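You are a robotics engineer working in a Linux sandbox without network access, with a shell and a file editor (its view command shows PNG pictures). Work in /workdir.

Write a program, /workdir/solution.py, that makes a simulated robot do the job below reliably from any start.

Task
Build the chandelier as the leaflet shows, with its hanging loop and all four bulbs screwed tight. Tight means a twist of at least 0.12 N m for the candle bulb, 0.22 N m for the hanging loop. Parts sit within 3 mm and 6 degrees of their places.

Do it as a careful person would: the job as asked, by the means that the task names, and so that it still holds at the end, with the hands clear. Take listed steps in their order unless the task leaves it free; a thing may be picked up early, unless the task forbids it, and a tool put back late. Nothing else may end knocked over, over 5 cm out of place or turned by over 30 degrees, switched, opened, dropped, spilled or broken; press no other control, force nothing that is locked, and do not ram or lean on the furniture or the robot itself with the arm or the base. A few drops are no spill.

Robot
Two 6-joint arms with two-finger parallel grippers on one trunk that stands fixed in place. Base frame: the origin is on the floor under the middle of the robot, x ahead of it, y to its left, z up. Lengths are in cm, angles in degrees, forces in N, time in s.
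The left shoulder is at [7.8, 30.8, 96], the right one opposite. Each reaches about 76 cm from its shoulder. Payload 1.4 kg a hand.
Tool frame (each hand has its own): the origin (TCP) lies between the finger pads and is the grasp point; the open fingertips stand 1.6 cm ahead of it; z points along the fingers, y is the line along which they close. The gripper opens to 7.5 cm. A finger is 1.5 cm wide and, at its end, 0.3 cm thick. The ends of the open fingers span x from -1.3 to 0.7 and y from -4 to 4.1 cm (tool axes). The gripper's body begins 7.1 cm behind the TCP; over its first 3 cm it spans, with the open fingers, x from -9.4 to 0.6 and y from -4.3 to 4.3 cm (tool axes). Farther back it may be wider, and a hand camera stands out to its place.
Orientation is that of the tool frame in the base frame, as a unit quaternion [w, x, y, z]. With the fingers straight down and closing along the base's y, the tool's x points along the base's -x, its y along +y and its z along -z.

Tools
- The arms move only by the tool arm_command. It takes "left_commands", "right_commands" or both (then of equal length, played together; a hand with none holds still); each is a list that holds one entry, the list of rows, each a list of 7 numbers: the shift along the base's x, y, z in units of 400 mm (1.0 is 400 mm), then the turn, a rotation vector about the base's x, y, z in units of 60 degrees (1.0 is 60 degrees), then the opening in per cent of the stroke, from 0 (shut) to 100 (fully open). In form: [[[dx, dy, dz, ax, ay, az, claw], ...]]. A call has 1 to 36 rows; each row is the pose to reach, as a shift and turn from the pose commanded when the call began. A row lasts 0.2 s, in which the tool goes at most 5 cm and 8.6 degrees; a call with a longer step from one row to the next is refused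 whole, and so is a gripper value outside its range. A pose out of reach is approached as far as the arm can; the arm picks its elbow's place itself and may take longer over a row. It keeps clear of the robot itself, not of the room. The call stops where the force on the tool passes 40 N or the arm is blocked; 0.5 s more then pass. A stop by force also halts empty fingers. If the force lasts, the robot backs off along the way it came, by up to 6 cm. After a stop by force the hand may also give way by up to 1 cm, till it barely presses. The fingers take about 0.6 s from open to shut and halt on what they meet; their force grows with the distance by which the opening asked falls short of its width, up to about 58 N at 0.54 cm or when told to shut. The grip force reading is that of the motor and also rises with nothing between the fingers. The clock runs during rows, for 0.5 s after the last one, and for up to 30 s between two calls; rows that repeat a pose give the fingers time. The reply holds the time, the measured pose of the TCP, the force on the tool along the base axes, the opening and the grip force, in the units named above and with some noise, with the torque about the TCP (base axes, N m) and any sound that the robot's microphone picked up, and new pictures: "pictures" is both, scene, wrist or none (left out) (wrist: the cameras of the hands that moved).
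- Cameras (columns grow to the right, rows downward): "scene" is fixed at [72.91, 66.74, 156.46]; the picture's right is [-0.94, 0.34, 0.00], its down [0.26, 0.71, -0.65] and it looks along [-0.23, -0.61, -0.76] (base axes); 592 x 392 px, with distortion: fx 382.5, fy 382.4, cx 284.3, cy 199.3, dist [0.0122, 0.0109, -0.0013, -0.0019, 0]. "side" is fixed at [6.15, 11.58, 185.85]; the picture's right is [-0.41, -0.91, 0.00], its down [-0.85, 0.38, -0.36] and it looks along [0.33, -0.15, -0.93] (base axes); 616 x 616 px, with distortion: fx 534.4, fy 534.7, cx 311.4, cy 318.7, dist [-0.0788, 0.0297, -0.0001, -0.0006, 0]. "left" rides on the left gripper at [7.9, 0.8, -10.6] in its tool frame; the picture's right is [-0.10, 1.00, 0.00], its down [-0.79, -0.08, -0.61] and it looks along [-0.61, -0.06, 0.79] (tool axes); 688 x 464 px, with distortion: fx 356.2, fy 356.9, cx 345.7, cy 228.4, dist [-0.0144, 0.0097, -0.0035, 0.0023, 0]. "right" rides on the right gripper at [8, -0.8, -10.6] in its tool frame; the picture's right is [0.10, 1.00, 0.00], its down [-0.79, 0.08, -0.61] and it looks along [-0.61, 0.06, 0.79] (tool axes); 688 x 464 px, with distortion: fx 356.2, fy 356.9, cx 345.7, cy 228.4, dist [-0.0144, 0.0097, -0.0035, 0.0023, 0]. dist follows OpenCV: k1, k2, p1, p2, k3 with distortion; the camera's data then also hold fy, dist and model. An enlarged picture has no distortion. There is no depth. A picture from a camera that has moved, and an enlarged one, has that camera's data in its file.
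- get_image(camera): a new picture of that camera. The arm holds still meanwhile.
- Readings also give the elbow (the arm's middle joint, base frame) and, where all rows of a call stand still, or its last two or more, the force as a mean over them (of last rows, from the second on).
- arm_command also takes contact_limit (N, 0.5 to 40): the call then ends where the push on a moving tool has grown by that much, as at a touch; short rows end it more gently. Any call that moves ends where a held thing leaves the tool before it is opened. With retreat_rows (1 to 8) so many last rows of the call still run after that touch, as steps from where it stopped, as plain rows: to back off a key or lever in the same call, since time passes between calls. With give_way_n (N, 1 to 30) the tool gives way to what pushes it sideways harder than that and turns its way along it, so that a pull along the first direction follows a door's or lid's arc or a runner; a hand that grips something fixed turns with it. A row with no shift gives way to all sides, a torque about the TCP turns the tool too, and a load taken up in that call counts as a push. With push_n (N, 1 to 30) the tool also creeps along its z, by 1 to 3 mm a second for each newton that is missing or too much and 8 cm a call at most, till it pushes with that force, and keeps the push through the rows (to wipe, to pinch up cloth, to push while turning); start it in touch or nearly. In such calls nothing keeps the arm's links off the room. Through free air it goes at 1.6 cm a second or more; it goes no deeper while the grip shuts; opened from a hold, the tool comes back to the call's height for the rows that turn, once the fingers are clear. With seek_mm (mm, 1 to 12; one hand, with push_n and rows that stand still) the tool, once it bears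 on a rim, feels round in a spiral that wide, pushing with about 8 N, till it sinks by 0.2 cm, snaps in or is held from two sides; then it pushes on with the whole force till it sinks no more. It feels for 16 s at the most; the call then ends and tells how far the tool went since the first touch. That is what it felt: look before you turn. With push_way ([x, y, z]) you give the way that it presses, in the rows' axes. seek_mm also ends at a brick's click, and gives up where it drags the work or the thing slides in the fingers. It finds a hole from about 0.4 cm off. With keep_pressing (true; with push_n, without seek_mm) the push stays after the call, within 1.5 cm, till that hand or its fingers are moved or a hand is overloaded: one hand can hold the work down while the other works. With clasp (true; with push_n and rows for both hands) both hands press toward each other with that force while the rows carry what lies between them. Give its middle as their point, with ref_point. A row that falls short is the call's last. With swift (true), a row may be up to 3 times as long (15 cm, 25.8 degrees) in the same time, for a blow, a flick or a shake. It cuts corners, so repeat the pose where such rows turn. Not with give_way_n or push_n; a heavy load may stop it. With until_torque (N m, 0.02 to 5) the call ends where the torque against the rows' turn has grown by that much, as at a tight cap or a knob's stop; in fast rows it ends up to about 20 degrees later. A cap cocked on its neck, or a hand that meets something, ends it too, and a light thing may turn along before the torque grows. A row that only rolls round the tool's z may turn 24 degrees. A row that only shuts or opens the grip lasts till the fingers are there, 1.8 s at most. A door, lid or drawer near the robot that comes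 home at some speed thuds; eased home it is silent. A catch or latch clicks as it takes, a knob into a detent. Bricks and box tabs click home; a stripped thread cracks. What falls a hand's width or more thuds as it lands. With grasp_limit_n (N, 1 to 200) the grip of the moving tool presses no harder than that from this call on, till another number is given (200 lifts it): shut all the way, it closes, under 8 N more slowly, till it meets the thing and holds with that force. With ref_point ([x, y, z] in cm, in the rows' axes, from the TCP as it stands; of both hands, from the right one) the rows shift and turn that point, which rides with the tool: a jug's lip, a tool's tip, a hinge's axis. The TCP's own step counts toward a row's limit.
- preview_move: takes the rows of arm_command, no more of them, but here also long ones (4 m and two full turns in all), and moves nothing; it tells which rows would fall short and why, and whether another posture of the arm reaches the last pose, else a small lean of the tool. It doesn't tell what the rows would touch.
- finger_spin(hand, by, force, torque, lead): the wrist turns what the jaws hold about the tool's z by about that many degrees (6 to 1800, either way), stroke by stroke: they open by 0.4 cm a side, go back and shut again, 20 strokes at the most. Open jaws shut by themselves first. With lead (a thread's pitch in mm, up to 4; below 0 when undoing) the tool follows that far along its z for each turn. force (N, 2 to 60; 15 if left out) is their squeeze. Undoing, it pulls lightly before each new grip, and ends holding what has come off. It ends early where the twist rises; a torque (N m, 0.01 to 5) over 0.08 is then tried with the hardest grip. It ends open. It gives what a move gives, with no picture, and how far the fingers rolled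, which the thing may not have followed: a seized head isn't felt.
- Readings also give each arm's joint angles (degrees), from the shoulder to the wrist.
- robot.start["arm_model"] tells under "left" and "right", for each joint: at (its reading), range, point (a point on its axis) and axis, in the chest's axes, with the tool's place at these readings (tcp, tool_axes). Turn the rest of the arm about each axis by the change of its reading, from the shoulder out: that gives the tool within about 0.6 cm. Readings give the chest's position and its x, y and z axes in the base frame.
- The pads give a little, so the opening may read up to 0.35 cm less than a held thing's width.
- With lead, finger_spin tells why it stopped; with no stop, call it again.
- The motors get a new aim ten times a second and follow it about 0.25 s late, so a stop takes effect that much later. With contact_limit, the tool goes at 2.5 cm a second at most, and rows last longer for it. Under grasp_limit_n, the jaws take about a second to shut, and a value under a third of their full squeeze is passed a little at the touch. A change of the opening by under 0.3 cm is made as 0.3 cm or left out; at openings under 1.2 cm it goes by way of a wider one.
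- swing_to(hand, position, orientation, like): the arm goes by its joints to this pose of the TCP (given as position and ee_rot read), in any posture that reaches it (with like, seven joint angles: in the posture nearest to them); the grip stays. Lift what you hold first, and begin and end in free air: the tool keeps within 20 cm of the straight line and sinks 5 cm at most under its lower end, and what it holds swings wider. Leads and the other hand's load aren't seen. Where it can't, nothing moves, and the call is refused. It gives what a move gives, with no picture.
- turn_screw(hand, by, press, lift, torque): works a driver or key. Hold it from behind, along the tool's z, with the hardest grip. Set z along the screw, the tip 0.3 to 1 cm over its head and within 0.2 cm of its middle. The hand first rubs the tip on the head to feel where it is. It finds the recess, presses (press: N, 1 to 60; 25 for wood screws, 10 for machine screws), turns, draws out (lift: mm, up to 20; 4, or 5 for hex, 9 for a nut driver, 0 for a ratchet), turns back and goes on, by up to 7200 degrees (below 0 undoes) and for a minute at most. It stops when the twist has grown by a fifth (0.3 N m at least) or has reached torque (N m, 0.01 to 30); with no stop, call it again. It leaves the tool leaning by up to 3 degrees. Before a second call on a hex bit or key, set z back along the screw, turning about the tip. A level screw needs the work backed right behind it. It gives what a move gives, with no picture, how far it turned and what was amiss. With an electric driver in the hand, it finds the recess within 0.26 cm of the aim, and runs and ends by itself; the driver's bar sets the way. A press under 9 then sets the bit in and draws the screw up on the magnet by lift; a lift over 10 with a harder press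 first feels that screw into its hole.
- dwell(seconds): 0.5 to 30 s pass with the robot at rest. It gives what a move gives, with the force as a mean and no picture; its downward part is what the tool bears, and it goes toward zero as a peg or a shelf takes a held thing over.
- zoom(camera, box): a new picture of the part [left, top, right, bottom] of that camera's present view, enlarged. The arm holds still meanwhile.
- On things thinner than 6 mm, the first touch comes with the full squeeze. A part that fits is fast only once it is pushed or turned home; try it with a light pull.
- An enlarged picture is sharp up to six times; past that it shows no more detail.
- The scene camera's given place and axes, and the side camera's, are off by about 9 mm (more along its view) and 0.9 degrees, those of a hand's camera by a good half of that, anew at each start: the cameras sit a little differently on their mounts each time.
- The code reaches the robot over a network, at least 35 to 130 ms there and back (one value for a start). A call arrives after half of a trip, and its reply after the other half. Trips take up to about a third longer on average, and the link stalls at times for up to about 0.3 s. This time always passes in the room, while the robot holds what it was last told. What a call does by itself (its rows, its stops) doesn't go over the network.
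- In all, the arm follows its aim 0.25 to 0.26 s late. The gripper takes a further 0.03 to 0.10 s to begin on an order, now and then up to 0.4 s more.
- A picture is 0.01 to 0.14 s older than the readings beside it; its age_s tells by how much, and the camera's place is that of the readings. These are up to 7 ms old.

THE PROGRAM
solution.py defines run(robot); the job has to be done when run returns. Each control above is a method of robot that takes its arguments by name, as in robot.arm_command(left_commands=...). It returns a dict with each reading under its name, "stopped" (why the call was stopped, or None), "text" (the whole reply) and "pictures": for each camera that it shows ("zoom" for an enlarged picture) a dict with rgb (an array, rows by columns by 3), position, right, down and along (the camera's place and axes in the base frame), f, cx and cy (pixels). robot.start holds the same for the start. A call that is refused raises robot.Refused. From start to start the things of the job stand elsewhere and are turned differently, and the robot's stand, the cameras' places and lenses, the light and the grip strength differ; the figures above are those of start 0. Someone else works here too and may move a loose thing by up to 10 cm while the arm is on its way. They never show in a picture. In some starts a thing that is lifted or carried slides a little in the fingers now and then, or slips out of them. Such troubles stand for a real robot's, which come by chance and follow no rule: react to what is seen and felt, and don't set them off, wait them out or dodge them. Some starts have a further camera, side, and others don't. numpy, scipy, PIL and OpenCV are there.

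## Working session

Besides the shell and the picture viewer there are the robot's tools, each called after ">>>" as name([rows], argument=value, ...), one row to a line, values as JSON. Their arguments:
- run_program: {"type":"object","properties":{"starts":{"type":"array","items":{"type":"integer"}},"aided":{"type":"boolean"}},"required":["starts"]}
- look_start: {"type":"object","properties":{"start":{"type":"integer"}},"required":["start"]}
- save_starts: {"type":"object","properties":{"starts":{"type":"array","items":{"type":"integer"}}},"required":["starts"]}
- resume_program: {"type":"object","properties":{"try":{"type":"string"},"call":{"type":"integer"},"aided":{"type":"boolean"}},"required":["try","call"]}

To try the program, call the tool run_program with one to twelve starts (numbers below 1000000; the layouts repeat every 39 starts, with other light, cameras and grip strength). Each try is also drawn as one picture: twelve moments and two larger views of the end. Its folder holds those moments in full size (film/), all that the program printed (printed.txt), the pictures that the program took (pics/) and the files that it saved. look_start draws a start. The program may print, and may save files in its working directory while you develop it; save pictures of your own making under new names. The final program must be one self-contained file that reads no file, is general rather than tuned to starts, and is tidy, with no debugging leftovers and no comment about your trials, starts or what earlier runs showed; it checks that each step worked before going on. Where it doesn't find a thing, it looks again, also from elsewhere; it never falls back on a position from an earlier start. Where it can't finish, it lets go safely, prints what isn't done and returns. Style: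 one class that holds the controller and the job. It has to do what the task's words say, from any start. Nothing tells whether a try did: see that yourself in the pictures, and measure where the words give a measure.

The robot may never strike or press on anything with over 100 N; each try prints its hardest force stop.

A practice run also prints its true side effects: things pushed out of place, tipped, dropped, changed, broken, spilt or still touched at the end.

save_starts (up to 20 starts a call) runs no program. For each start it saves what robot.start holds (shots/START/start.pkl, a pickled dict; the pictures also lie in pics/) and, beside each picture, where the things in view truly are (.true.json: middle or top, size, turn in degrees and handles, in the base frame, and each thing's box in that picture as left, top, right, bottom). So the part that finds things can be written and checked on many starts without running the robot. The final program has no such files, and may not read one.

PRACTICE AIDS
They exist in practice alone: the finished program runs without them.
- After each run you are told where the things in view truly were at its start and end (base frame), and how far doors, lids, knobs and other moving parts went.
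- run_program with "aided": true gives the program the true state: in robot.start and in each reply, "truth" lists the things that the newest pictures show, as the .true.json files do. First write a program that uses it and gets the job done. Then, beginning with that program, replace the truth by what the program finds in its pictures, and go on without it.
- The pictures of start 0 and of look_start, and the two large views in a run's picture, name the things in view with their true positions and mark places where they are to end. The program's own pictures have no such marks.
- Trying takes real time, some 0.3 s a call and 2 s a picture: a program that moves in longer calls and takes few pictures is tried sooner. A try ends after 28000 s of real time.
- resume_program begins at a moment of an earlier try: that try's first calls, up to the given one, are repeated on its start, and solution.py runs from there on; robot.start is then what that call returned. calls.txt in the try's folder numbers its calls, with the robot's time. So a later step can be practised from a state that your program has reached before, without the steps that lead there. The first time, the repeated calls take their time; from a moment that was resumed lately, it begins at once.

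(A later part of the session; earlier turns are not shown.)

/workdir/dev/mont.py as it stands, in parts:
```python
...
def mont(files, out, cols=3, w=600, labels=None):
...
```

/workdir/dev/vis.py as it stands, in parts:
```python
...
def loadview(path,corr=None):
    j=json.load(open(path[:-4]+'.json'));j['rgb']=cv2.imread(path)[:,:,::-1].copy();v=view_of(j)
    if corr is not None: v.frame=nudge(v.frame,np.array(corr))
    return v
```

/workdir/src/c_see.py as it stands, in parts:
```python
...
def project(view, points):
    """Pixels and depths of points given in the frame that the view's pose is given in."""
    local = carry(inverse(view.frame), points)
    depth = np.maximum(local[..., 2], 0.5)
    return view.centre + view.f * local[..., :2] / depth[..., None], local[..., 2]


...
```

```bash
cd /workdir; cat dev/lib.py dev/vis.py dev/shapes0.py dev/cal1.py dev/mont.py; cat dev/P.json; echo; cat dev/P2.json; echo; cat dev/e3.py; cat dev/cal3.py dev/cal4.py
```

```text
import numpy as np, cv2, pickle, os, time
from scipy.spatial.transform import Rotation as Rot
np.set_printoptions(precision=2,suppress=True,linewidth=170)
def rv(v): return Rot.from_rotvec(np.radians(np.asarray(v,float))).as_matrix()
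def logr(R): return np.degrees(Rot.from_matrix(R).as_rotvec())
def quatR(q): return Rot.from_quat([q[1],q[2],q[3],q[0]]).as_matrix()
DOWN=np.diag([-1.,1,-1])
def ori(yaw,tilt=0,roll=0):
    return rv([0,0,yaw])@rv([0,-tilt,0])@rv([0,0,roll])@DOWN
SIDE={'left':1,'right':-1}
LO=np.array([-148,-88,2,-88,2,-118.]);HI=np.array([173,118,175,88,178,118.])
def fk(h,q):
    s=SIDE[h]
    A=rv([0,0,-s*q[0]]);S=np.array([6,30*s,96.])+A@[2,0,0]
    B=A@rv([0,q[1],0]);E=S+B@[0,0,26.4]
    C=B@rv([0,q[2]-90,0]);W=E+C@[24.5,0,6]
    D=C@rv([0,q[3]-90,0]);P=W+D@[0,0,-7.41]
    F=D@rv([s*(q[4]-90),0,0])@rv([0,0,s*q[5]])@DOWN
    return P+F@[4.4,0,16.62],F,(S,E,W,P)
def ik(h,p,R):
    s=SIDE[h]
    P=np.asarray(p)-R@[4.4,0,16.62]-[6,30*s,96.]
    az=np.arctan2(P[1],P[0]);A=rv([0,0,np.degrees(az)])
    M=A.T@R@DOWN
    pit=np.arctan2(M[0,2],M[2,2]);yw=-np.arcsin(M[1,2]);ro=np.arctan2(M[1,0],M[1,1])
    r=np.hypot(P[0],P[1])-2+7.41*np.sin(pit);z=P[2]+7.41*np.cos(pit)
    d=np.hypot(r,z);L2=np.hypot(24.5,6)
    c=(26.4**2+d*d-L2*L2)/(2*26.4*d)
    if abs(c)>1: return None
    q2=np.arctan2(r,z)-np.arccos(c)
    fr=r-26.4*np.sin(q2);fz=z-26.4*np.cos(q2)
    cp=np.arctan2(6,24.5)-np.arctan2(fz,fr)
    return np.array([-s*np.degrees(az),np.degrees(q2),np.degrees(cp-q2)+90,np.degrees(pit-cp)+90,90+s*np.degrees(yw),s*np.degrees(ro)])
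def margin(h,p,R):
    q=ik(h,p,R)
    return -99 if q is None else min((q-LO).min(),(HI-q).min())
class Dev:
    def __init__(s,robot):
        s.r=robot;s.last=dict(robot.start);s.log=[];s.claw={h:s.last[h+'_opening']/7.5*100 for h in SIDE};s.n=0
    def call(s,name,tag='',**k):
        r=getattr(s.r,name)(**k);s.n+=1
        s.last.update({a:b for a,b in r.items() if a not in('pictures',)})
        s.log.append(dict(n=s.n,name=name,tag=tag,args=k,reply=r,state={a:b for a,b in s.last.items() if a not in ('pictures','arm_model','text')}))
        return r
    def save(s): pickle.dump(s.log,open('log.pkl','wb'))
    def pose(s,h): return np.array(s.last[h+'_position']),quatR(s.last[h+'_ee_rot'])
    def q(s,h): return np.delete(np.array(s.last[h+'_joint angles']),2)
    def rel(s,h,d,w=(0,0,0),n=None,claw=None,hold=0,**k):
        d=np.asarray(d,float);w=np.asarray(w,float)
        if claw is not None: s.claw[h]=claw
        if n is None: n=int(max(1,np.ceil(np.linalg.norm(d)/3),np.ceil(np.linalg.norm(w)/7)))
        rows=[[*(d*f/40),*(w*f/60),s.claw[h]] for f in list(np.arange(1,n+1)/n)+[1]*hold]
        return s.call('arm_command',**{h+'_commands':[[[float(x) for x in r] for r in rows]]},**k)
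    def go(s,h,p,R,it=2,**k):
        for i in range(it):
            p0,R0=s.pose(h)
            r=s.rel(h,np.asarray(p)-p0,logr(R@R0.T),**k)
        p0,R0=s.pose(h)
        return p0-p,logr(R0@R.T),r['stopped']
    def pic(s,c,tag=''): return s.call('get_image',tag,camera=c)['pictures'][c]
    def zoomat(s,c,cam,p,half,tag=''):
        v=np.asarray(p)-cam['position'];z=v@cam['along']
        u=cam['f']*(v@cam['right'])/z+cam['cx'];w=cam['f']*(v@cam['down'])/z+cam['cy'];a=half*cam['f']/z
        H,W=cam['rgb'].shape[:2];b=a*W/H
        box=[max(0,u-b),max(0,w-a),min(W,u+b),min(H,w+a)]
        return s.call('zoom',tag,camera=c,box=[int(round(x)) for x in box])['pictures']['zoom']
import pickle,sys,os,glob,json
for _f in ('a_geom','b_shape','c_see','d_arm'): exec(open(f'/workdir/src/{_f}.py').read())
from mont import mont
np.set_printoptions(precision=2,suppress=True,linewidth=170)
def draw(view,items,scale=1,crop=None,col=(0,255,0)):
    im=view.rgb[:,:,::-1].copy()
    if scale!=1: im=cv2.resize(im,None,fx=scale,fy=scale,interpolation=cv2.INTER_CUBIC)
    allp=[]
    for sh,fr in items:
        d=outline(view,sh,fr);allp.append(d.pixels)
        for p in (d.pixels+0.5)*scale-0.5: cv2.circle(im,tuple(np.round(p*16).astype(int)),14,col,-1,cv2.LINE_AA,4)
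    if crop:
        p=np.vstack(allp)*scale;c=(p.min(0)+p.max(0))/2;h=int((p.max(0)-p.min(0)).max()/2*crop)+4
        im=cv2.getRectSubPix(im,(2*h,2*h),(int(c[0])+.5,int(c[1])+.5))
    return im
def loadview(path,corr=None):
    j=json.load(open(path[:-4]+'.json'));j['rgb']=cv2.imread(path)[:,:,::-1].copy();v=view_of(j)
    if corr is not None: v.frame=nudge(v.frame,np.array(corr))
    return v
P0=dict(hubR=5.1,hubH=3.6,stemR=0.48,stemH=18.4,slotC=2.9,slotL=1.1,slotW=0.65,
 cupR=2.65,cupR0=2.55,cupH=1.7,cupRi=2.3,cupF=1.0,cupB=0.98,
 slR=1.27,slRi=1.0,slH=5.2,
 covR=4.45,covE=0.35,covS=1.2,covB=1.7,covH=3.0,covI=0.55,
 colR0=1.2,colR1=1.9,colZ1=3.0,colR2=1.2,colH=7.8,colI=0.55,colRa=1.6,colRb=1.65,
 clR=1.85,clR0=1.85,clE=1.0,clH=1.6,clI=0.58,clT=0.9,
 aX=9.55,aTubeR=0.85,aTop=12.2,aBore=0.6,aFlR=1.35,aFl0=5.1,aFl1=5.5,aFoot=0.85,aBarW=0.55,aBar0=3.6,aBar1=4.9,aEnd=-1.0,aCap=10.6,aTenW=0.55,aTenL=1.0)
def shapes(P):
    p=Record(**P);S={}
    slots=[]
    for k in range(4):
        c=[(p.slotC+a*p.slotL,b*p.slotW,p.hubH) for a,b in((-1,-1),(1,-1),(1,1),(-1,1))]
        slots.append(marks(*[line(c[i],c[(i+1)%4],Z,8 if i%2==0 else 5) for i in range(4)],frame=pose(axes=turn(Z*90*k))))
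    S['chandelier hub']=union(lathe([(0,0),(p.hubR,0),(p.hubR,p.hubH),(0,p.hubH)],[1,2]),lathe([(0,p.hubH),(p.stemR,p.hubH),(p.stemR,p.stemH),(0,p.stemH)],[2]),*slots)
    S['candle cup']=lathe([(p.cupB,0),(p.cupR0,0),(p.cupR,p.cupH),(p.cupRi,p.cupH),(p.cupRi,p.cupF),(p.cupB,p.cupF)],[0,1,2,3,4,5])
    S['candle sleeve']=lathe([(p.slRi,0),(p.slR,0),(p.slR,p.slH),(p.slRi,p.slH)],[1,2,3])
    S['hub cover']=lathe([(p.covI,0),(p.covR,0),(p.covR,p.covE),(p.covB,p.covS),(p.covB,p.covH),(p.covI,p.covH)],[1,2,3,4,5])
    S['oak column']=lathe([(p.colI,0),(p.colR0,0),(p.colRa,p.colZ1/2),(p.colR1,p.colZ1),(p.colRb,(p.colZ1+p.colH)/2),(p.colR2,p.colH),(p.colI,p.colH)],[1,5,6])
    S['brass collar']=lathe([(p.clI,0),(p.clR0,0),(p.clR,p.clE),(p.clT,p.clH),(p.clI,p.clH)],[1,2,4])
    f=pose([p.aX,0,0])
    S['chandelier arm']=union(lathe([(0,0),(p.aFoot,0),(p.aFoot,p.aFl0),(p.aFlR,p.aFl0),(p.aFlR,p.aFl1),(p.aTubeR,p.aFl1),(p.aTubeR,p.aTop),(p.aBore,p.aTop),(p.aBore,p.aTop-1.3),(0,p.aTop-1.3)],[1,3,4,5,6,7],f),
        marks(ring(p.aTubeR,p.aCap),frame=f),box((p.aEnd,-p.aBarW,p.aBar0),(p.aX,p.aBarW,p.aBar1)))
    return S
P0.update(bP=0.5,bL=1.2,b0=1.1,bz1=3.0,b1=1.55,b2=1.72,b3=1.62,b4=1.3,b5=0.8,b6=0.15,bH=9.3,
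 lR=1.35,lH=2.1,lI=0.55,lC=3.6,lM=1.55,lT=0.42,kS=5.5,kH=1.8,kC=3.2,kR=0.62,cupZ=0.8,colZa=1.2,colZb=5.5,aTen0=1.0,
 rX0=-2.6,rX1=10.9,rY=10.4,rH=0.6)
_old=shapes
def shapes(P):
    p=Record(**P);S=_old(P)
    S['bulb']=union(lathe([(0,0),(p.bP,0),(p.bP,p.bL),(p.b0,p.bL),(p.b1,p.bz1),(p.b2,4),(p.b3,5.2),(p.b4,6.5),(p.b5,8),(p.b6,p.bH),(0,p.bH)],[1,2,3,9]))
    a=np.radians(np.arange(0,360,30)+15)
    S['loop']=union(lathe([(p.lI,0),(p.lR,0),(p.lR,p.lH),(0,p.lH),(0,1.3),(p.lI,1.3)],[0,1,2]),lathe(np.c_[p.lM+p.lT*np.cos(a),p.lT*np.sin(a)],[],pose([0,0,p.lC],turn(X*90))))
    S['block']=union(box((-p.kS,-p.kS,0),(p.kS,p.kS,p.kH)),*[marks(ring(p.kR,p.kH)*[1,1,1,1,1,1,0,0,0]+[0,0,0,0,0,0,0,0,1],frame=pose([i*p.kC,j*p.kC,0])) for i in(-1,1) for j in(-1,1)])
    S['candle cup']=lathe([(p.cupB,0),(p.cupR0,0),(p.cupR,p.cupZ),(p.cupR,p.cupH),(p.cupRi,p.cupH),(p.cupRi,p.cupF),(p.cupB,p.cupF)],[0,1,3,4,5,6])
    S['chandelier arm']=union(S['chandelier arm'],box((-p.aTenL,-p.aTenW,p.aTen0),(p.aTenL,p.aTenW,p.aBar0)))
    S['plate']=box((p.rX0,-p.rY,0),(p.rX1,p.rY,p.rH))
    return S
from vis import *
from lib import quatR
exec(open('shapes0.py').read())
P=dict(P0);P.update(json.load(open('P.json')));S=shapes(P)
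def tframe(t):
    fr=pose([*t['centre'][:2],t['foot_top_z'][0]],turn(Z*t['yaw']))
    if t['name']=='chandelier arm': fr=fr@pose([-4.95,0,0])
    return fr
def hand_blocker(tool):
    f=[hull([(x,s*y,z) for x,y,z in[(-1.4,3.6,1.7),(0.8,3.6,1.7),(0.8,4.2,1.7),(0.8,3.6,-7),(0.8,7,-7),(-7,3.6,-7),(-7,7,-7)]]) for s in(1,-1)]
    return Record(shape=union(*f,hull(list(itertools.product((-9.4,0.8),(-7,7),(-6.3,-12))))),frame=tool)
def cat(ds): return Record(**{k:np.concatenate([getattr(d,k) for d in ds]) for k in('pixels','across','depth')})
def solve(v,items,fr0):
    best=None
    for roll in(-6,-3,0,3,6):
        v.frame=fr0@pose(axes=turn(Z*roll));v.blockers=[hand_blocker(v.frame@inverse(v.mount))]
        d=cat([outline(v,*it) for it in items]);
        if len(d.pixels)<100: return None
        s,sc=slide(v,d,50,4)
        if best is None or sc>best[0]: best=(sc,v.frame@pose(axes=turn(np.degrees([s[1],-s[0],0])/v.f*0.85)))
    v.frame=best[1]
    for reach in(12,10,8,8,6,6,4,4,3,3,2,2,1.5,1.5):
        v.blockers=[hand_blocker(v.frame@inverse(v.mount))];H=np.zeros((6,6));g=np.zeros(6);sc=[];n=0
        for sh,fr in items:
            d=outline(v,sh,fr)
            if len(d.pixels)<10: continue
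            off,w=snap(v,d,reach);w=w/(1+(off/(reach*0.4))**2)**2
            J=-leverage(v,carry(fr,d.points),d.across,v.frame[:3,3]);H+=J.T@(J*w[:,None]);g+=J.T@(w*off);sc.append(w);n+=1
        if not n: return None
        v.frame=nudge(v.frame,np.linalg.solve(H+np.eye(6)*reach*3,g))
    return np.concatenate(sc).mean(),n
if __name__=='__main__':
  out=[];ims=[]
  for s in (0,6,11):
    L=pickle.load(open(f'../runs/005_start{s}/log.pkl','rb'));T=pickle.load(open(f'../runs/005_start{s}/start.pkl','rb'))['truth']
    items=[(S[t['name']],tframe(t)) for t in T]
    for e in L:
        if e['name']!='get_image': continue
        h=e['args']['camera'];v=view_of(e['reply']['pictures'][h]);st=e['state']
        tool=pose(st[h+'_position'],quatR(st[h+'_ee_rot']));fr0=v.frame.copy();v.mount=inverse(tool)@fr0
        r=solve(v,items,fr0)
        if r is None: continue
        out.append(dict(s=s,h=h,tag=e['tag'],q=np.delete(st[h+'_joint angles'],2),tool=tool,cam0=fr0,cam=v.frame,score=r[0],n=r[1],force=st[h+'_force']))
        if len(out)%16==1: ims.append(draw(v,items))
  pickle.dump(out,open('cal1.pkl','wb'));mont(ims[:6],'m1.png',3,640)
  for o in out:
    if o['s']==0:
      tt=o['cam']@inverse(o['cam0'])@o['tool'];g=gap(tt,o['tool']);R=o['tool'][:3,:3]
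      print(o['h'][0],o['tag'][0],o['q'].round(0),round(o['score'],2),o['n'],g,g[:3]@R,g[3:]@R)
import sys, cv2, numpy as np
def mont(files, out, cols=3, w=600, labels=None):
    ims=[]
    for i,f in enumerate(files):
        im = cv2.imread(f) if isinstance(f,str) else f
        s=w/im.shape[1]
        im=cv2.resize(im,None,fx=s,fy=s,interpolation=cv2.INTER_AREA if s<1 else cv2.INTER_CUBIC)
        lab = labels[i] if labels else (f[-28:] if isinstance(f,str) else str(i))
        cv2.putText(im,lab,(3,14),cv2.FONT_HERSHEY_SIMPLEX,0.45,(0,255,255),1)
        ims.append(im)
    h=max(i.shape[0] for i in ims)
    rows=(len(ims)+cols-1)//cols
    M=np.zeros((rows*h,cols*w,3),np.uint8)
    for k,im in enumerate(ims):
        M[(k//cols)*h:(k//cols)*h+im.shape[0],(k%cols)*w:(k%cols)*w+im.shape[1]]=im[:,:w]
    cv2.imwrite(out,M)
if __name__=='__main__':
    mont(sys.argv[4:],sys.argv[1],int(sys.argv[2]),int(sys.argv[3]))
{"hubR": 5.169471333475406, "hubH": 3.5634959861517834, "stemR": 0.4930373274919274, "stemH": 18.399995398745475, "slotC": 2.99917926556841, "slotL": 1.028727377678329, "slotW": 0.6289806128537377, "cupR": 2.644779414202376, "cupR0": 2.3205963126071953, "cupH": 1.7056941720827958, "cupRi": 2.33794260105593, "cupF": 1.208395708755899, "cupB": 0.972288794212852, "slR": 1.2479081454494823, "slRi": 0.9667935802566558, "slH": 5.179592412777335, "covR": 4.391044194569942, "covE": 0.38564374086579467, "covS": 1.2979999399341522, "covB": 1.5980903713265053, "covH": 2.9968069517320415, "covI": 0.5693406802620765, "colR0": 1.2161264282039557, "colR1": 2.0173146467439533, "colZ1": 2.9156709439416573, "colR2": 1.1982965259038585, "colH": 7.796225624699185, "colI": 0.5702576850073025, "colRa": 1.7360980637728791, "colRb": 1.6124989107505745, "clR": 1.7980573069556725, "clR0":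 1.800854880372277, "clE": 1.0874405774763318, "clH": 1.5968829714241288, "clI": 0.5720706831157167, "clT": 0.9, "aX": 9.617094906374547, "aTubeR": 0.8740587064919776, "aTop": 12.1999958465435, "aBore": 0.6243344039565281, "aFlR": 1.3481062999226419, "aFl0": 5.1766474888234315, "aFl1": 5.574964994231723, "aFoot": 0.8903923452675768, "aBarW": 0.5792677152825562, "aBar0": 3.6859421324950654, "aBar1": 4.7666996226740075, "aEnd": -0.9682916762590417, "aCap": 10.596508058880573, "aTenW": 0.55, "aTenL": 1.0}
{"hubR": 5.169471333475406, "hubH": 3.5634959861517834, "stemR": 0.4930373274919274, "stemH": 18.399995398745475, "slotC": 2.99917926556841, "slotL": 1.028727377678329, "slotW": 0.6289806128537377, "cupR": 2.488081288738718, "cupR0": 1.8208308076611242, "cupH": 1.7056945836939448, "cupRi": 2.4459403006163987, "cupF": 1.3040378323273847, "cupB": 0.9593420036615516, "slR": 1.2479081454494823, "slRi": 0.9667935802566558, "slH": 5.179592412777335, "covR": 4.391044194569942, "covE": 0.38564374086579467, "covS": 1.2979999399341522, "covB": 1.5980903713265053, "covH": 2.9968069517320415, "covI": 0.5693406802620765, "colR0": 1.2161264282039557, "colR1": 2.0173146467439533, "colZ1": 2.9156709439416573, "colR2": 1.1982965259038585, "colH": 7.796225624699185, "colI": 0.5702576850073025, "colRa": 1.7360980637728791, "colRb": 1.6124989107505745, "clR": 1.7980573069556725, "clR0": 1.800854880372277, "clE": 1.0874405774763318, "clH": 1.5968829714241288, "clI": 0.5720706831157167, "clT": 0.9, "aX": 9.595439390008101, "aTubeR": 0.8768506816802578, "aTop": 12.199973685131067, "aBore": 0.6183466590923755, "aFlR": 1.3474153726524676, "aFl0": 5.16663290208856, "aFl1": 5.571363082745728, "aFoot": 0.8792581968863553, "aBarW": 0.573814599308045, "aBar0": 3.652751660027017, "aBar1": 4.749837954291454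, "aEnd": -0.90451008535686, "aCap": 10.591567440899706, "aTenW": 0.6020483658325894, "aTenL": 1.09066427698155, "bP": 0.5, "bL": 1.3867979995471444, "b0": 0.9005492491925983, "bz1": 2.7807661043321015, "b1": 1.4545174734006525, "b2": 1.6723077817550633, "b3": 1.6236307419518485, "b4": 1.3084490265469173, "b5": 0.7654868276348387, "b6": 0.004244309184941711, "bH": 9.095485611169742, "lR": 1.3852911682098625, "lH": 1.5734881764692799, "lI": 0.5441390154661511, "lC": 3.6, "lM": 1.55, "lT": 0.42, "kS": 5.510944623463928, "kH": 1.8, "kC": 3.2109778077210263, "kR": 0.677280995971925, "cupZ": 0.5053168050249439, "colZa": 1.2, "colZb": 5.5, "aTen0": 1.4525059671744607, "rX0": -2.3790598993280736, "rX1": 10.767691679317348, "rY": 10.245804249903287, "rH": 0.410168962890723}
import sys; sys.path.insert(0,'/workdir/dev')
from lib import *
def run(robot):
    D=Dev(robot)
    try: go(D,robot)
    finally: D.save()
def go(D,robot):
    st=robot.start['pictures'];h='right'
    def goj(h,p,R,zmin=99):
        for part in range(4):
            q0=D.q(h);q1=ik(h,p,R)
            if np.abs(q1-q0).max()>50 :
                pm,Rm,_=fk(h,q0+(q1-q0)*45/np.abs(q1-q0).max());pm[2]=max(pm[2],zmin);D.go(h,pm,Rm,it=1)
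        return D.go(h,p,R,it=1,hold=1)
    sc=st['scene']
    for k in range(4): print(D.pic(h)['position'])
    p=np.array([40,-12,106.])
    los=p+[0,0,6]-sc['position'];los/=np.linalg.norm(los)
    for ax,sg in((1,1),(0,-1),(0,1)):
        best=None
        for a in range(0,360,10):
          for s2 in ((1,-1) if ax==1 else (sg,)):
            e=np.eye(3)[ax]*s2;R0=Rot.align_vectors([los],[e])[0].as_matrix();R=rv(los*a)@R0
            m=min(margin(h,p,R),15)-R[2,2]*10
            if best is None or m>best[0]: best=(m,R)
        print(ax,best[0])
        if best[0]<3: continue
        goj(h,p,best[1],104)
        for cl in(100,0):
            D.rel(h,[0,0,0],claw=cl,hold=4)
            D.zoomat('scene',sc,p+best[1]@[-1,0,-10],17,tag=f'hand{ax}{cl}')
        D.rel(h,[0,0,0],claw=100,hold=3)
    goj(h,[35,-50,102],ori(0));goj(h,[44,-52,86],ori(-30,0),80)
    for cl in(100,70,40,15,0,100):
        D.rel(h,[0,0,0],claw=cl,hold=4);D.pic(h,f'fing{cl}');D.call('zoom',f'fingz{cl}',camera=h,box=[200,130,500,332])
    goj(h,[40,-45,99],ori(0))
    def look(h,name,c,yaws,half,dist=9,tilt=0):
        for yaw in yaws:
            R=ori(yaw,tilt);p=np.array(c)-R@[-0.5,0,2]-R@np.array([-.61,0,.79])*dist
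            if margin(h,p,R)<3: print('skip',name,yaw);continue
            up=np.r_[p[:2],max(99,p[2])]
            while margin(h,up,R)<1: up[0]-=1
            goj(h,up,R);goj(h,p,R,80);cam=D.pic(h,name);D.zoomat(h,cam,c,half,tag=name);D.go(h,up,R,it=1)
    look(h,'bulb',[47.5,-20.5,75.5],(0,-70),5.5,12)
    look(h,'bulb',[47.5,-20.5,75.5],(0,),5.5,14,25)
    look(h,'loop',[49.5,-7,75],(-10,-50),4,12)
    look(h,'loop',[49.5,-7,75],(10,),4,14,25)
    look(h,'block',[37,-29,76],(-60,0),8,12)
    goj(h,[25,-45,101],ori(0));h='left'
    look(h,'arm',[33.5,19,79],(0,-50),8,13,20)
    look(h,'arm',[33.5,21,79],(0,),8,13,35)
    look(h,'cup',[48,45.9,75],(20,),4.5,4,30)
    look(h,'cup',[48,45.9,75],(0,),4.5,4,0)
    D.save()
from vis import *
from lib import fk,SIDE
O=pickle.load(open('cal1b.pkl','rb'))
def jac(o,T):
    h=o['h'];s=SIDE[h];q=o['q'];p,R,(S,E,W,Pp)=fk(h,q);c=T[:3,3]
    az=np.arctan2(Pp[1]-30*s,Pp[0]-6);e=np.array([np.cos(az),np.sin(az),0]);n=np.cross(Z,e);B=np.array([6,30*s,92.])
    yawax=s*np.cross(n,unit(W-Pp));ax=[-s*Z,n,n,n,yawax,-s*R[:,2]];pt=[B,S,E,W,Pp,Pp]
    tw=lambda a,p_:np.r_[np.radians(np.cross(a,c-p_)),a]
    Jq=np.array([tw(a,b) for a,b in zip(ax,pt)]).T
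    com=Pp+R[:,2]*3
    tq=lambda k,masses:sum(m*np.cross(x-pt[k],-Z*9.8)@ax[k] for m,x in masses)/100
    hand=[(0.9,com),(0.4,W)];fore=[(0.9,(E+W)/2)];up=[(1.4,(S+E)/2)]
    tau=np.array([0,tq(1,hand+fore+up),tq(2,hand+fore),tq(3,hand),tq(4,hand[:1]),0])
    tr=lambda a:np.r_[a,0,0,0]
    Rt=o['tool'][:3,:3]
    return dict(dq=Jq,baset=np.array([tr(a) for a in np.eye(3)]).T,baser=np.array([tw(a,B) for a in(X,Y)]).T,
      mt=np.array([tr(a) for a in Rt.T]).T,mr=np.array([tw(a,c) for a in Rt.T]).T,bl=Jq*o['sg'],sag=(Jq*tau)[:,1:5],
      link=np.array([tr(unit(E-S)),tr(unit(W-E)),tr(unit(Pp-W)),tr(n)]).T,gain=Jq*(q-[0,0,90,60,90,0])/90,twist=np.array([tw(e,S),tw(unit(E-S),E),tw(unit(W-E),W)]).T)
sig=dict(dq=1.5,baset=0.4,baser=1,mt=0.4,mr=0.4,bl=0.15,sag=0.15,link=0.15,gain=0.3,twist=0.3)
def fit(oo,use):
    sg=np.concatenate([np.full(jac(oo[0],oo[0]['cam0'])[k].shape[1],sig[k]) for k in use]);x=np.zeros(len(sg));w=[np.ones(6)]*len(oo)
    def model(o,x):
        T=o['cam0']
        for k in range(3):
            J=jac(o,T);J=np.hstack([J[k] for k in use]);T=nudge(T,J@x/3) if k<9 else T
        return T,J
    for it in range(4):
        H=np.diag(1/sg**2);g=-x/sg**2;E=[]
        for o in oo:
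            T,J=model(o,x);r=gap(o['cam'],T);sd=np.array([.04,.04,.04,.07,.07,.07]);ww=1/sd**2/(1+((r/sd)**2).mean()/3*(it>1));H+=J.T@(J*ww[:,None]);g+=J.T@(ww*r);E.append(r)
        x+=np.linalg.solve(H,g)
    i=0;d={}
    for k in use: n=jac(oo[0],oo[0]['cam0'])[k].shape[1];d[k]=x[i:i+n];i+=n
    return np.array(E),d
base=['dq','baset','baser','mt','mr','bl']
for use in(base,base+['sag'],base+['sag','link'],base+['sag','gain'],base+['sag','twist']):
  print(use);tot=[]
  for s in (0,6,11):
    for h in SIDE:
        oo=[o for o in O if o['s']==s and o['h']==h and o['score']>0.36 and o['n']>4]
        E,d=fit(oo,use);tot.append(E)
        if use==base+['sag']: print(s,h[0],*[f'{k}{v}' for k,v in d.items()])
  print(np.round(np.median(np.abs(np.vstack(tot)),0)*1.48,3).tolist())
from vis import *
O=pickle.load(open('cal1b.pkl','rb'))
MOUNT={h:np.mean([inverse(o['tool'])@o['cam0'] for o in O if o['h']==h],0) for h in SIDE}
for h in SIDE:
    u,_,v=np.linalg.svd(MOUNT[h][:3,:3]);MOUNT[h][:3,:3]=u@v;print(h,MOUNT[h][:3,3].round(3).tolist(),turn_of(MOUNT[h]).round(2).tolist())
CAL={}
for src in('cam','tool'):
 tot=[]
 for s in (0,6,11):
  for h in SIDE:
    oo=[o for o in O if o['s']==s and o['h']==h and o['score']>0.36 and o['n']>4]
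    tl=np.array([o['cam0']@inverse(MOUNT[h]) for o in oo])
    if src=='tool': tl[:,:3,3]=[o['tool'][:3,3] for o in oo]
    Q=joints_for(h,tl);pl=np.array([o['sg'][0] for o in oo]);x=ERROR_MEAN.copy()
    def res(x): return np.array([gap(t,o['cam']) for t,o in zip(true_tool(h,Q,x,pl)@nudge(MOUNT[h],x[15:]),oo)])
    for it in range(4):
        r=res(x);J=np.array([(res(x+1e-3*e)-r).ravel()/1e-3 for e in np.eye(21)]).T
        sd=np.array([.04,.04,.04,.07,.07,.07]);w=(1/sd**2/(1+((r/sd)**2).mean(1,keepdims=True)/3*(it>1))).ravel()
        x-=np.linalg.solve(J.T@(J*w[:,None])+np.diag(ERROR_SPREAD**-2),J.T@(w*r.ravel())+(x-ERROR_MEAN)/ERROR_SPREAD**2)
    CAL[s,h]=x;tot.append(res(x))
    if src=='tool':print(s,h,x)
 print(src,np.round(np.median(np.abs(np.vstack(tot)),0)*1.48,3).tolist())
pickle.dump((CAL,MOUNT),open('CAL.pkl','wb'))
T=true_tool('left',Q[:3],x,1);print(readings_for('left',T,x,1)-Q[:3])
```

View /workdir/start0/pics/000_side.png

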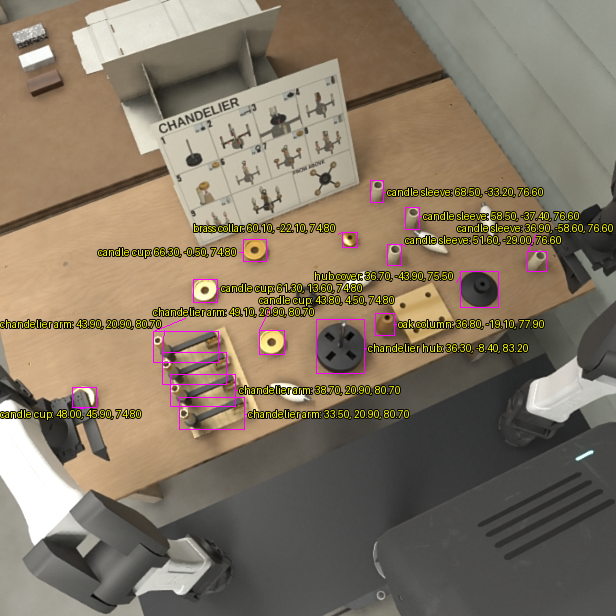

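View /workdir/start0/pics/000_scene.png

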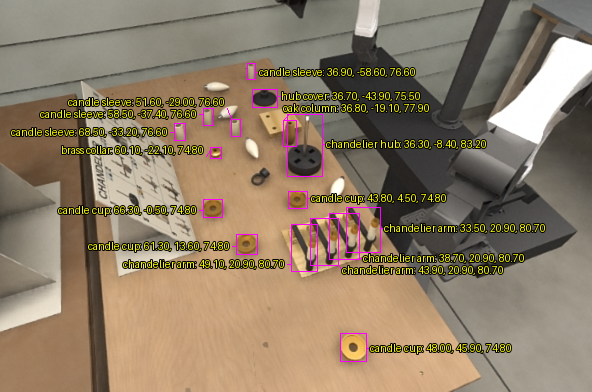

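```bash
cd /workdir; ls runs/002_start0 runs/002_start0/pics; cd dev; python mont.py m2.png 4 500 $(for i in 1 2 3 4 5 6 7 8 9 10 11 12; do echo ../shots/$i/pics/000_side.png; done)
```

```text
runs/002_start0:
calls.txt
film
film.png
pics
printed.txt
solution.py

runs/002_start0/pics:
000_left.json
000_left.png
000_right.json
000_right.png
000_scene.json
000_scene.png
000_side.json
000_side.png
001_zoom.json
001_zoom.png
002_zoom.json
002_zoom.png
003_zoom.json
003_zoom.png
004_zoom.json
004_zoom.png
005_zoom.json
005_zoom.png
006_zoom.json
006_zoom.png
007_zoom.json
007_zoom.png
008_zoom.json
008_zoom.png
009_zoom.json
009_zoom.png
010_zoom.json
010_zoom.png
011_zoom.json
011_zoom.png
```

View /workdir/dev/m2.png

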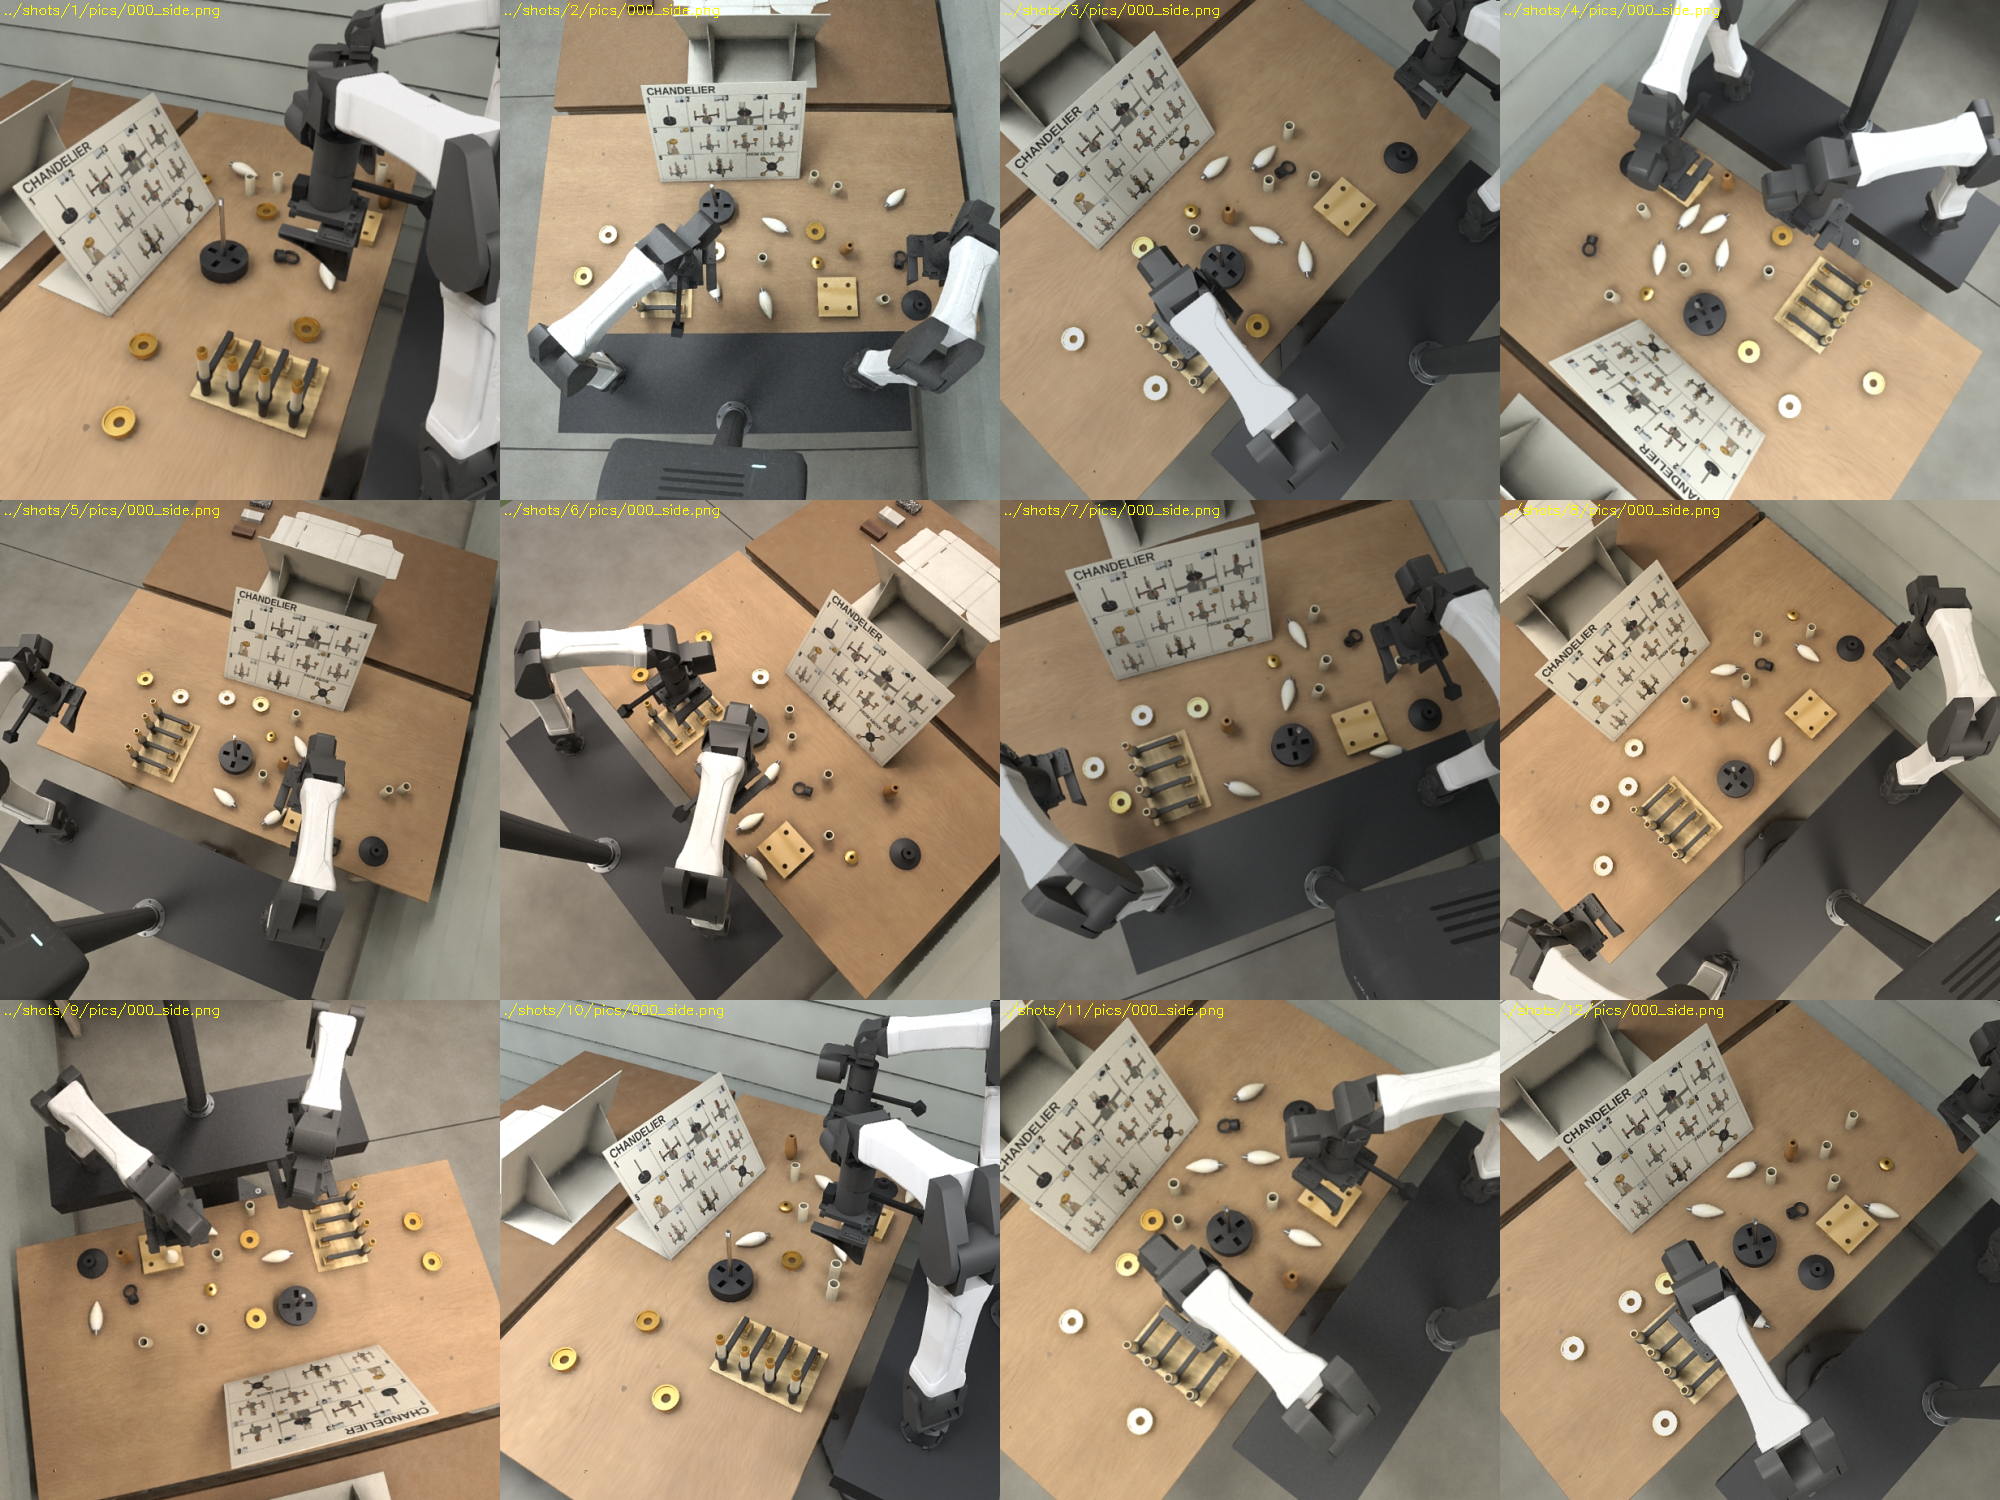

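```bash
cd /workdir/dev; cat > t1.py <<'E'
from vis import *
ims=[]
for s in range(20):
    T=None
    best=None
    ts=json.load(open(f'../shots/{s}/pics/000_side.true.json'))
    if s==0: print(type(ts), (ts if isinstance(ts,list) else list(ts.items()))[:1])
    allt=[]
    for c in ('side','scene','left','right'):
        t=json.load(open(f'../shots/{s}/pics/000_{c}.true.json'));allt+=t if isinstance(t,list) else t['things']
    arms=np.array([t['centre'] for t in allt if t['name']=='chandelier arm'])
    b=np.array([arms[:,0].min()+3.2,arms[0,1]-49.5,76])
    for ss,c in((s,'side'),(s+39,'side'),(s+39,'scene')):
        v=loadview(f'../shots/{ss}/pics/000_{c}.png');p,d=project(v,b);h=int(v.f*14/d)
        ims.append(cv2.getRectSubPix(v.rgb[:,:,::-1].copy(),(2*h,2*h),(float(p[0]),float(p[1]))))
mont(ims,'m2.png',12,160,labels=[str(i//3) for i in range(60)])
E
python t1.py
```

```text
<class 'dict'> [('time_s', 0.0)]
```

View /workdir/dev/m2.png

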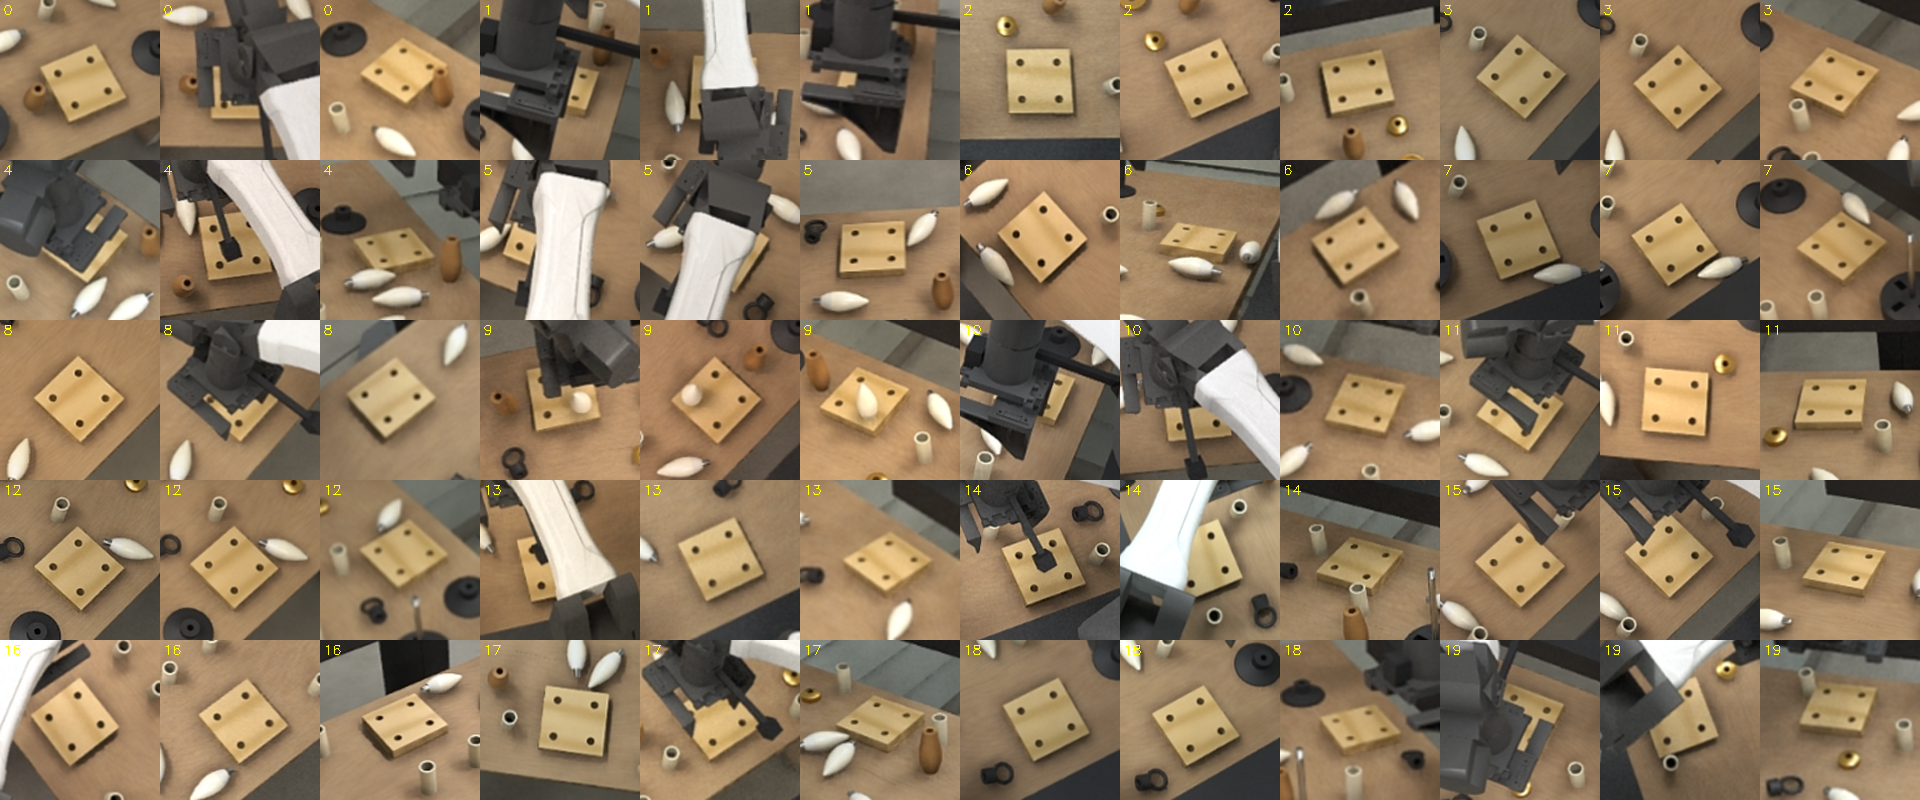

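```bash
cd /workdir/dev; cat fr1.py; python - <<'E'
import pickle
L=pickle.load(open('../runs/006_start0/log.pkl','rb'))
print(len(L))
for e in L[3:5]: print(e['name'],e['tag'],e['reply']['text'])
E
cat ../runs/006_start0/solution.py; cat ../runs/006_start0/printed.txt | tail -20; tail -3 ../runs/006_start0/calls.txt
```

```text
from lib import *
for s in (0,6):
    L=pickle.load(open(f'../runs/005_start{s}/log.pkl','rb'));st=pickle.load(open(f'../runs/005_start{s}/start.pkl','rb'))
    for h in SIDE:
        M=[]
        for e in L:
            if e['name']=='get_image' and e['args']['camera']==h:
                p=e['reply']['pictures'][h];R=quatR(e['state'][h+'_ee_rot']);M.append(np.r_[R.T@(p['position']-np.array(e['state'][h+'_position'])),R.T@p['along']*57])
        print(s,h,np.mean(M,0),np.std(M,0))
        p=np.array(st[h+'_position']);R=quatR(st[h+'_ee_rot']);q0=ik(h,p,R);rows=[]
        for e in L:
            if e['name']=='arm_command' and h+'_commands' in e['args']:
                r=np.array(e['args'][h+'_commands'][0][-1]);p=p+r[:3]*40;R=rv(r[3:6]*60)@R
                qc=ik(h,p,R);qm=ik(h,e['state'][h+'_position'],quatR(e['state'][h+'_ee_rot']))
                rows.append(np.r_[qm-q0,qc-qm]);q0=qm
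        rows=np.array(rows)
        for sg in(1,-1):
            print('  ',sg,[f"{np.mean(rows[rows[:,j]*sg>2,6+j]):.2f}±{np.std(rows[rows[:,j]*sg>2,6+j]):.2f}" for j in range(6)], [f"{np.mean(rows[(rows[:,j]*sg>.2)&(rows[:,j]*sg<2),6+j]):.2f}" for j in range(6)])
L=pickle.load(open(f'../runs/004_start0/log.pkl','rb'));st=pickle.load(open(f'../runs/005_start0/start.pkl','rb'));h='right'
p=np.array(st[h+'_position']);R=quatR(st[h+'_ee_rot']);q0=ik(h,p,R)
for e in L[:40]:
    r=np.array(e['args'][h+'_commands'][0][-1]);p=p+r[:3]*40;R=rv(r[3:6]*60)@R
    qc=ik(h,p,R);qm=ik(h,e['state'][h+'_position'],quatR(e['state'][h+'_ee_rot']));print((qm-q0)[:4],(qc-qm)[:4]);q0=qm
import sys; sys.path.insert(0,'/workdir/dev')
from lib import *
def run(robot):
    D=Dev(robot);st=robot.start['pictures'];h='right'
    def goj(h,p,R,zmin=99):
        for part in range(4):
            q0=D.q(h);q1=ik(h,p,R)
            if np.abs(q1-q0).max()>50 :
                pm,Rm,_=fk(h,q0+(q1-q0)*45/np.abs(q1-q0).max());pm[2]=max(pm[2],zmin);D.go(h,pm,Rm,it=1)
        return D.go(h,p,R,it=1,hold=1)
    sc=st['scene']
    for k in range(4): print(D.pic(h)['position'])
    p=np.array([40,-12,106.])
    los=p+[0,0,6]-sc['position'];los/=np.linalg.norm(los)
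    for ax,sg in((1,1),(0,-1),(0,1),(2,1)):
        best=None
        for a in range(0,360,10):
          for s2 in ((1,-1) if ax==1 else (sg,)):
            e=np.eye(3)[ax]*s2;R0=Rot.align_vectors([los],[e])[0].as_matrix();R=rv(los*a)@R0
            m=min(margin(h,p,R),15)-R[2,2]*10
            if best is None or m>best[0]: best=(m,R)
        print(ax,best[0])
        if best[0]<3: continue
        goj(h,p,best[1],104)
        for cl in(100,0):
            D.rel(h,[0,0,0],claw=cl,hold=4)
            D.zoomat('scene',sc,p+best[1]@[-1,0,-10],17,tag=f'hand{ax}{cl}')
        D.rel(h,[0,0,0],claw=100,hold=3)
    goj(h,[35,-50,102],ori(0));goj(h,[44,-52,86],ori(-30,0),80)
    for cl in(100,70,40,15,0,100):
        D.rel(h,[0,0,0],claw=cl,hold=4);D.pic(h,f'fing{cl}');D.call('zoom',f'fingz{cl}',camera=h,box=[200,130,500,332])
    goj(h,[40,-45,99],ori(0))
    def look(h,name,c,yaws,half,dist=9,tilt=0):
        for yaw in yaws:
            R=ori(yaw,tilt);p=np.array(c)-R@[-0.5,0,2]-R@np.array([-.61,0,.79])*dist
            if margin(h,p,R)<3: print('skip',name,yaw);continue
            goj(h,np.r_[p[:2],99],R if margin(h,np.r_[p[:2],99],R)>0 else ori(yaw,tilt)) ;goj(h,p,R,80);cam=D.pic(h,name);D.zoomat(h,cam,c,half,tag=name);D.rel(h,[0,0,99-p[2]])
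    look(h,'bulb',[47.5,-20.5,75.5],(0,-70),5.5,12)
    look(h,'bulb',[47.5,-20.5,75.5],(0,),5.5,14,25)
    look(h,'loop',[49.5,-7,75],(-10,100),4,12)
    look(h,'loop',[49.5,-7,75],(10,),4,14,25)
    look(h,'block',[37,-29,76],(-60,0),8,12)
    goj(h,[25,-45,101],ori(0));h='left'
    look(h,'arm',[33.5,19,79],(0,-50),8,13,20)
    look(h,'arm',[33.5,21,79],(0,),8,13,35)
    look(h,'cup',[48,45.9,75],(20,),4.5,4,30)
    look(h,'cup',[48,45.9,75],(0,),4.5,4,0)
    D.save()
[ 15.23 -50.12 111.69]
1 23.842784206107172
0 4.683325234618335
0 23.74395063488174
2 -94.37970302835525
Traceback (most recent call last):
  File "solution.py", line 40, in run
    look(h,'loop',[49.5,-7,75],(-10,100),4,12)
    ~~~~^^^^^^^^^^^^^^^^^^^^^^^^^^^^^^^^^^^^^^
  File "solution.py", line 37, in look
    goj(h,np.r_[p[:2],99],R if margin(h,np.r_[p[:2],99],R)>0 else ori(yaw,tilt)) ;goj(h,p,R,80);cam=D.pic(h,name);D.zoomat(h,cam,c,half,tag=name);D.rel(h,[0,0,99-p[2]])
    ~~~^^^^^^^^^^^^^^^^^^^^^^^^^^^^^^^^^^^^^^^^^^^^^^^^^^^^^^^^^^^^^^^^^^^^^^^^^
  File "solution.py", line 8, in goj
    if np.abs(q1-q0).max()>50 :
              ~~^~~
TypeError: unsupported operand type(s) for -: 'NoneType' and 'float'
64 70.0 s get_image
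65 70.0 s zoom
66 71.8 s arm_commandTraceback (most recent call last):
  File "<stdin>", line 2, in <module>
FileNotFoundError: [Errno 2] No such file or directory: '../runs/006_start0/log.pkl'
```

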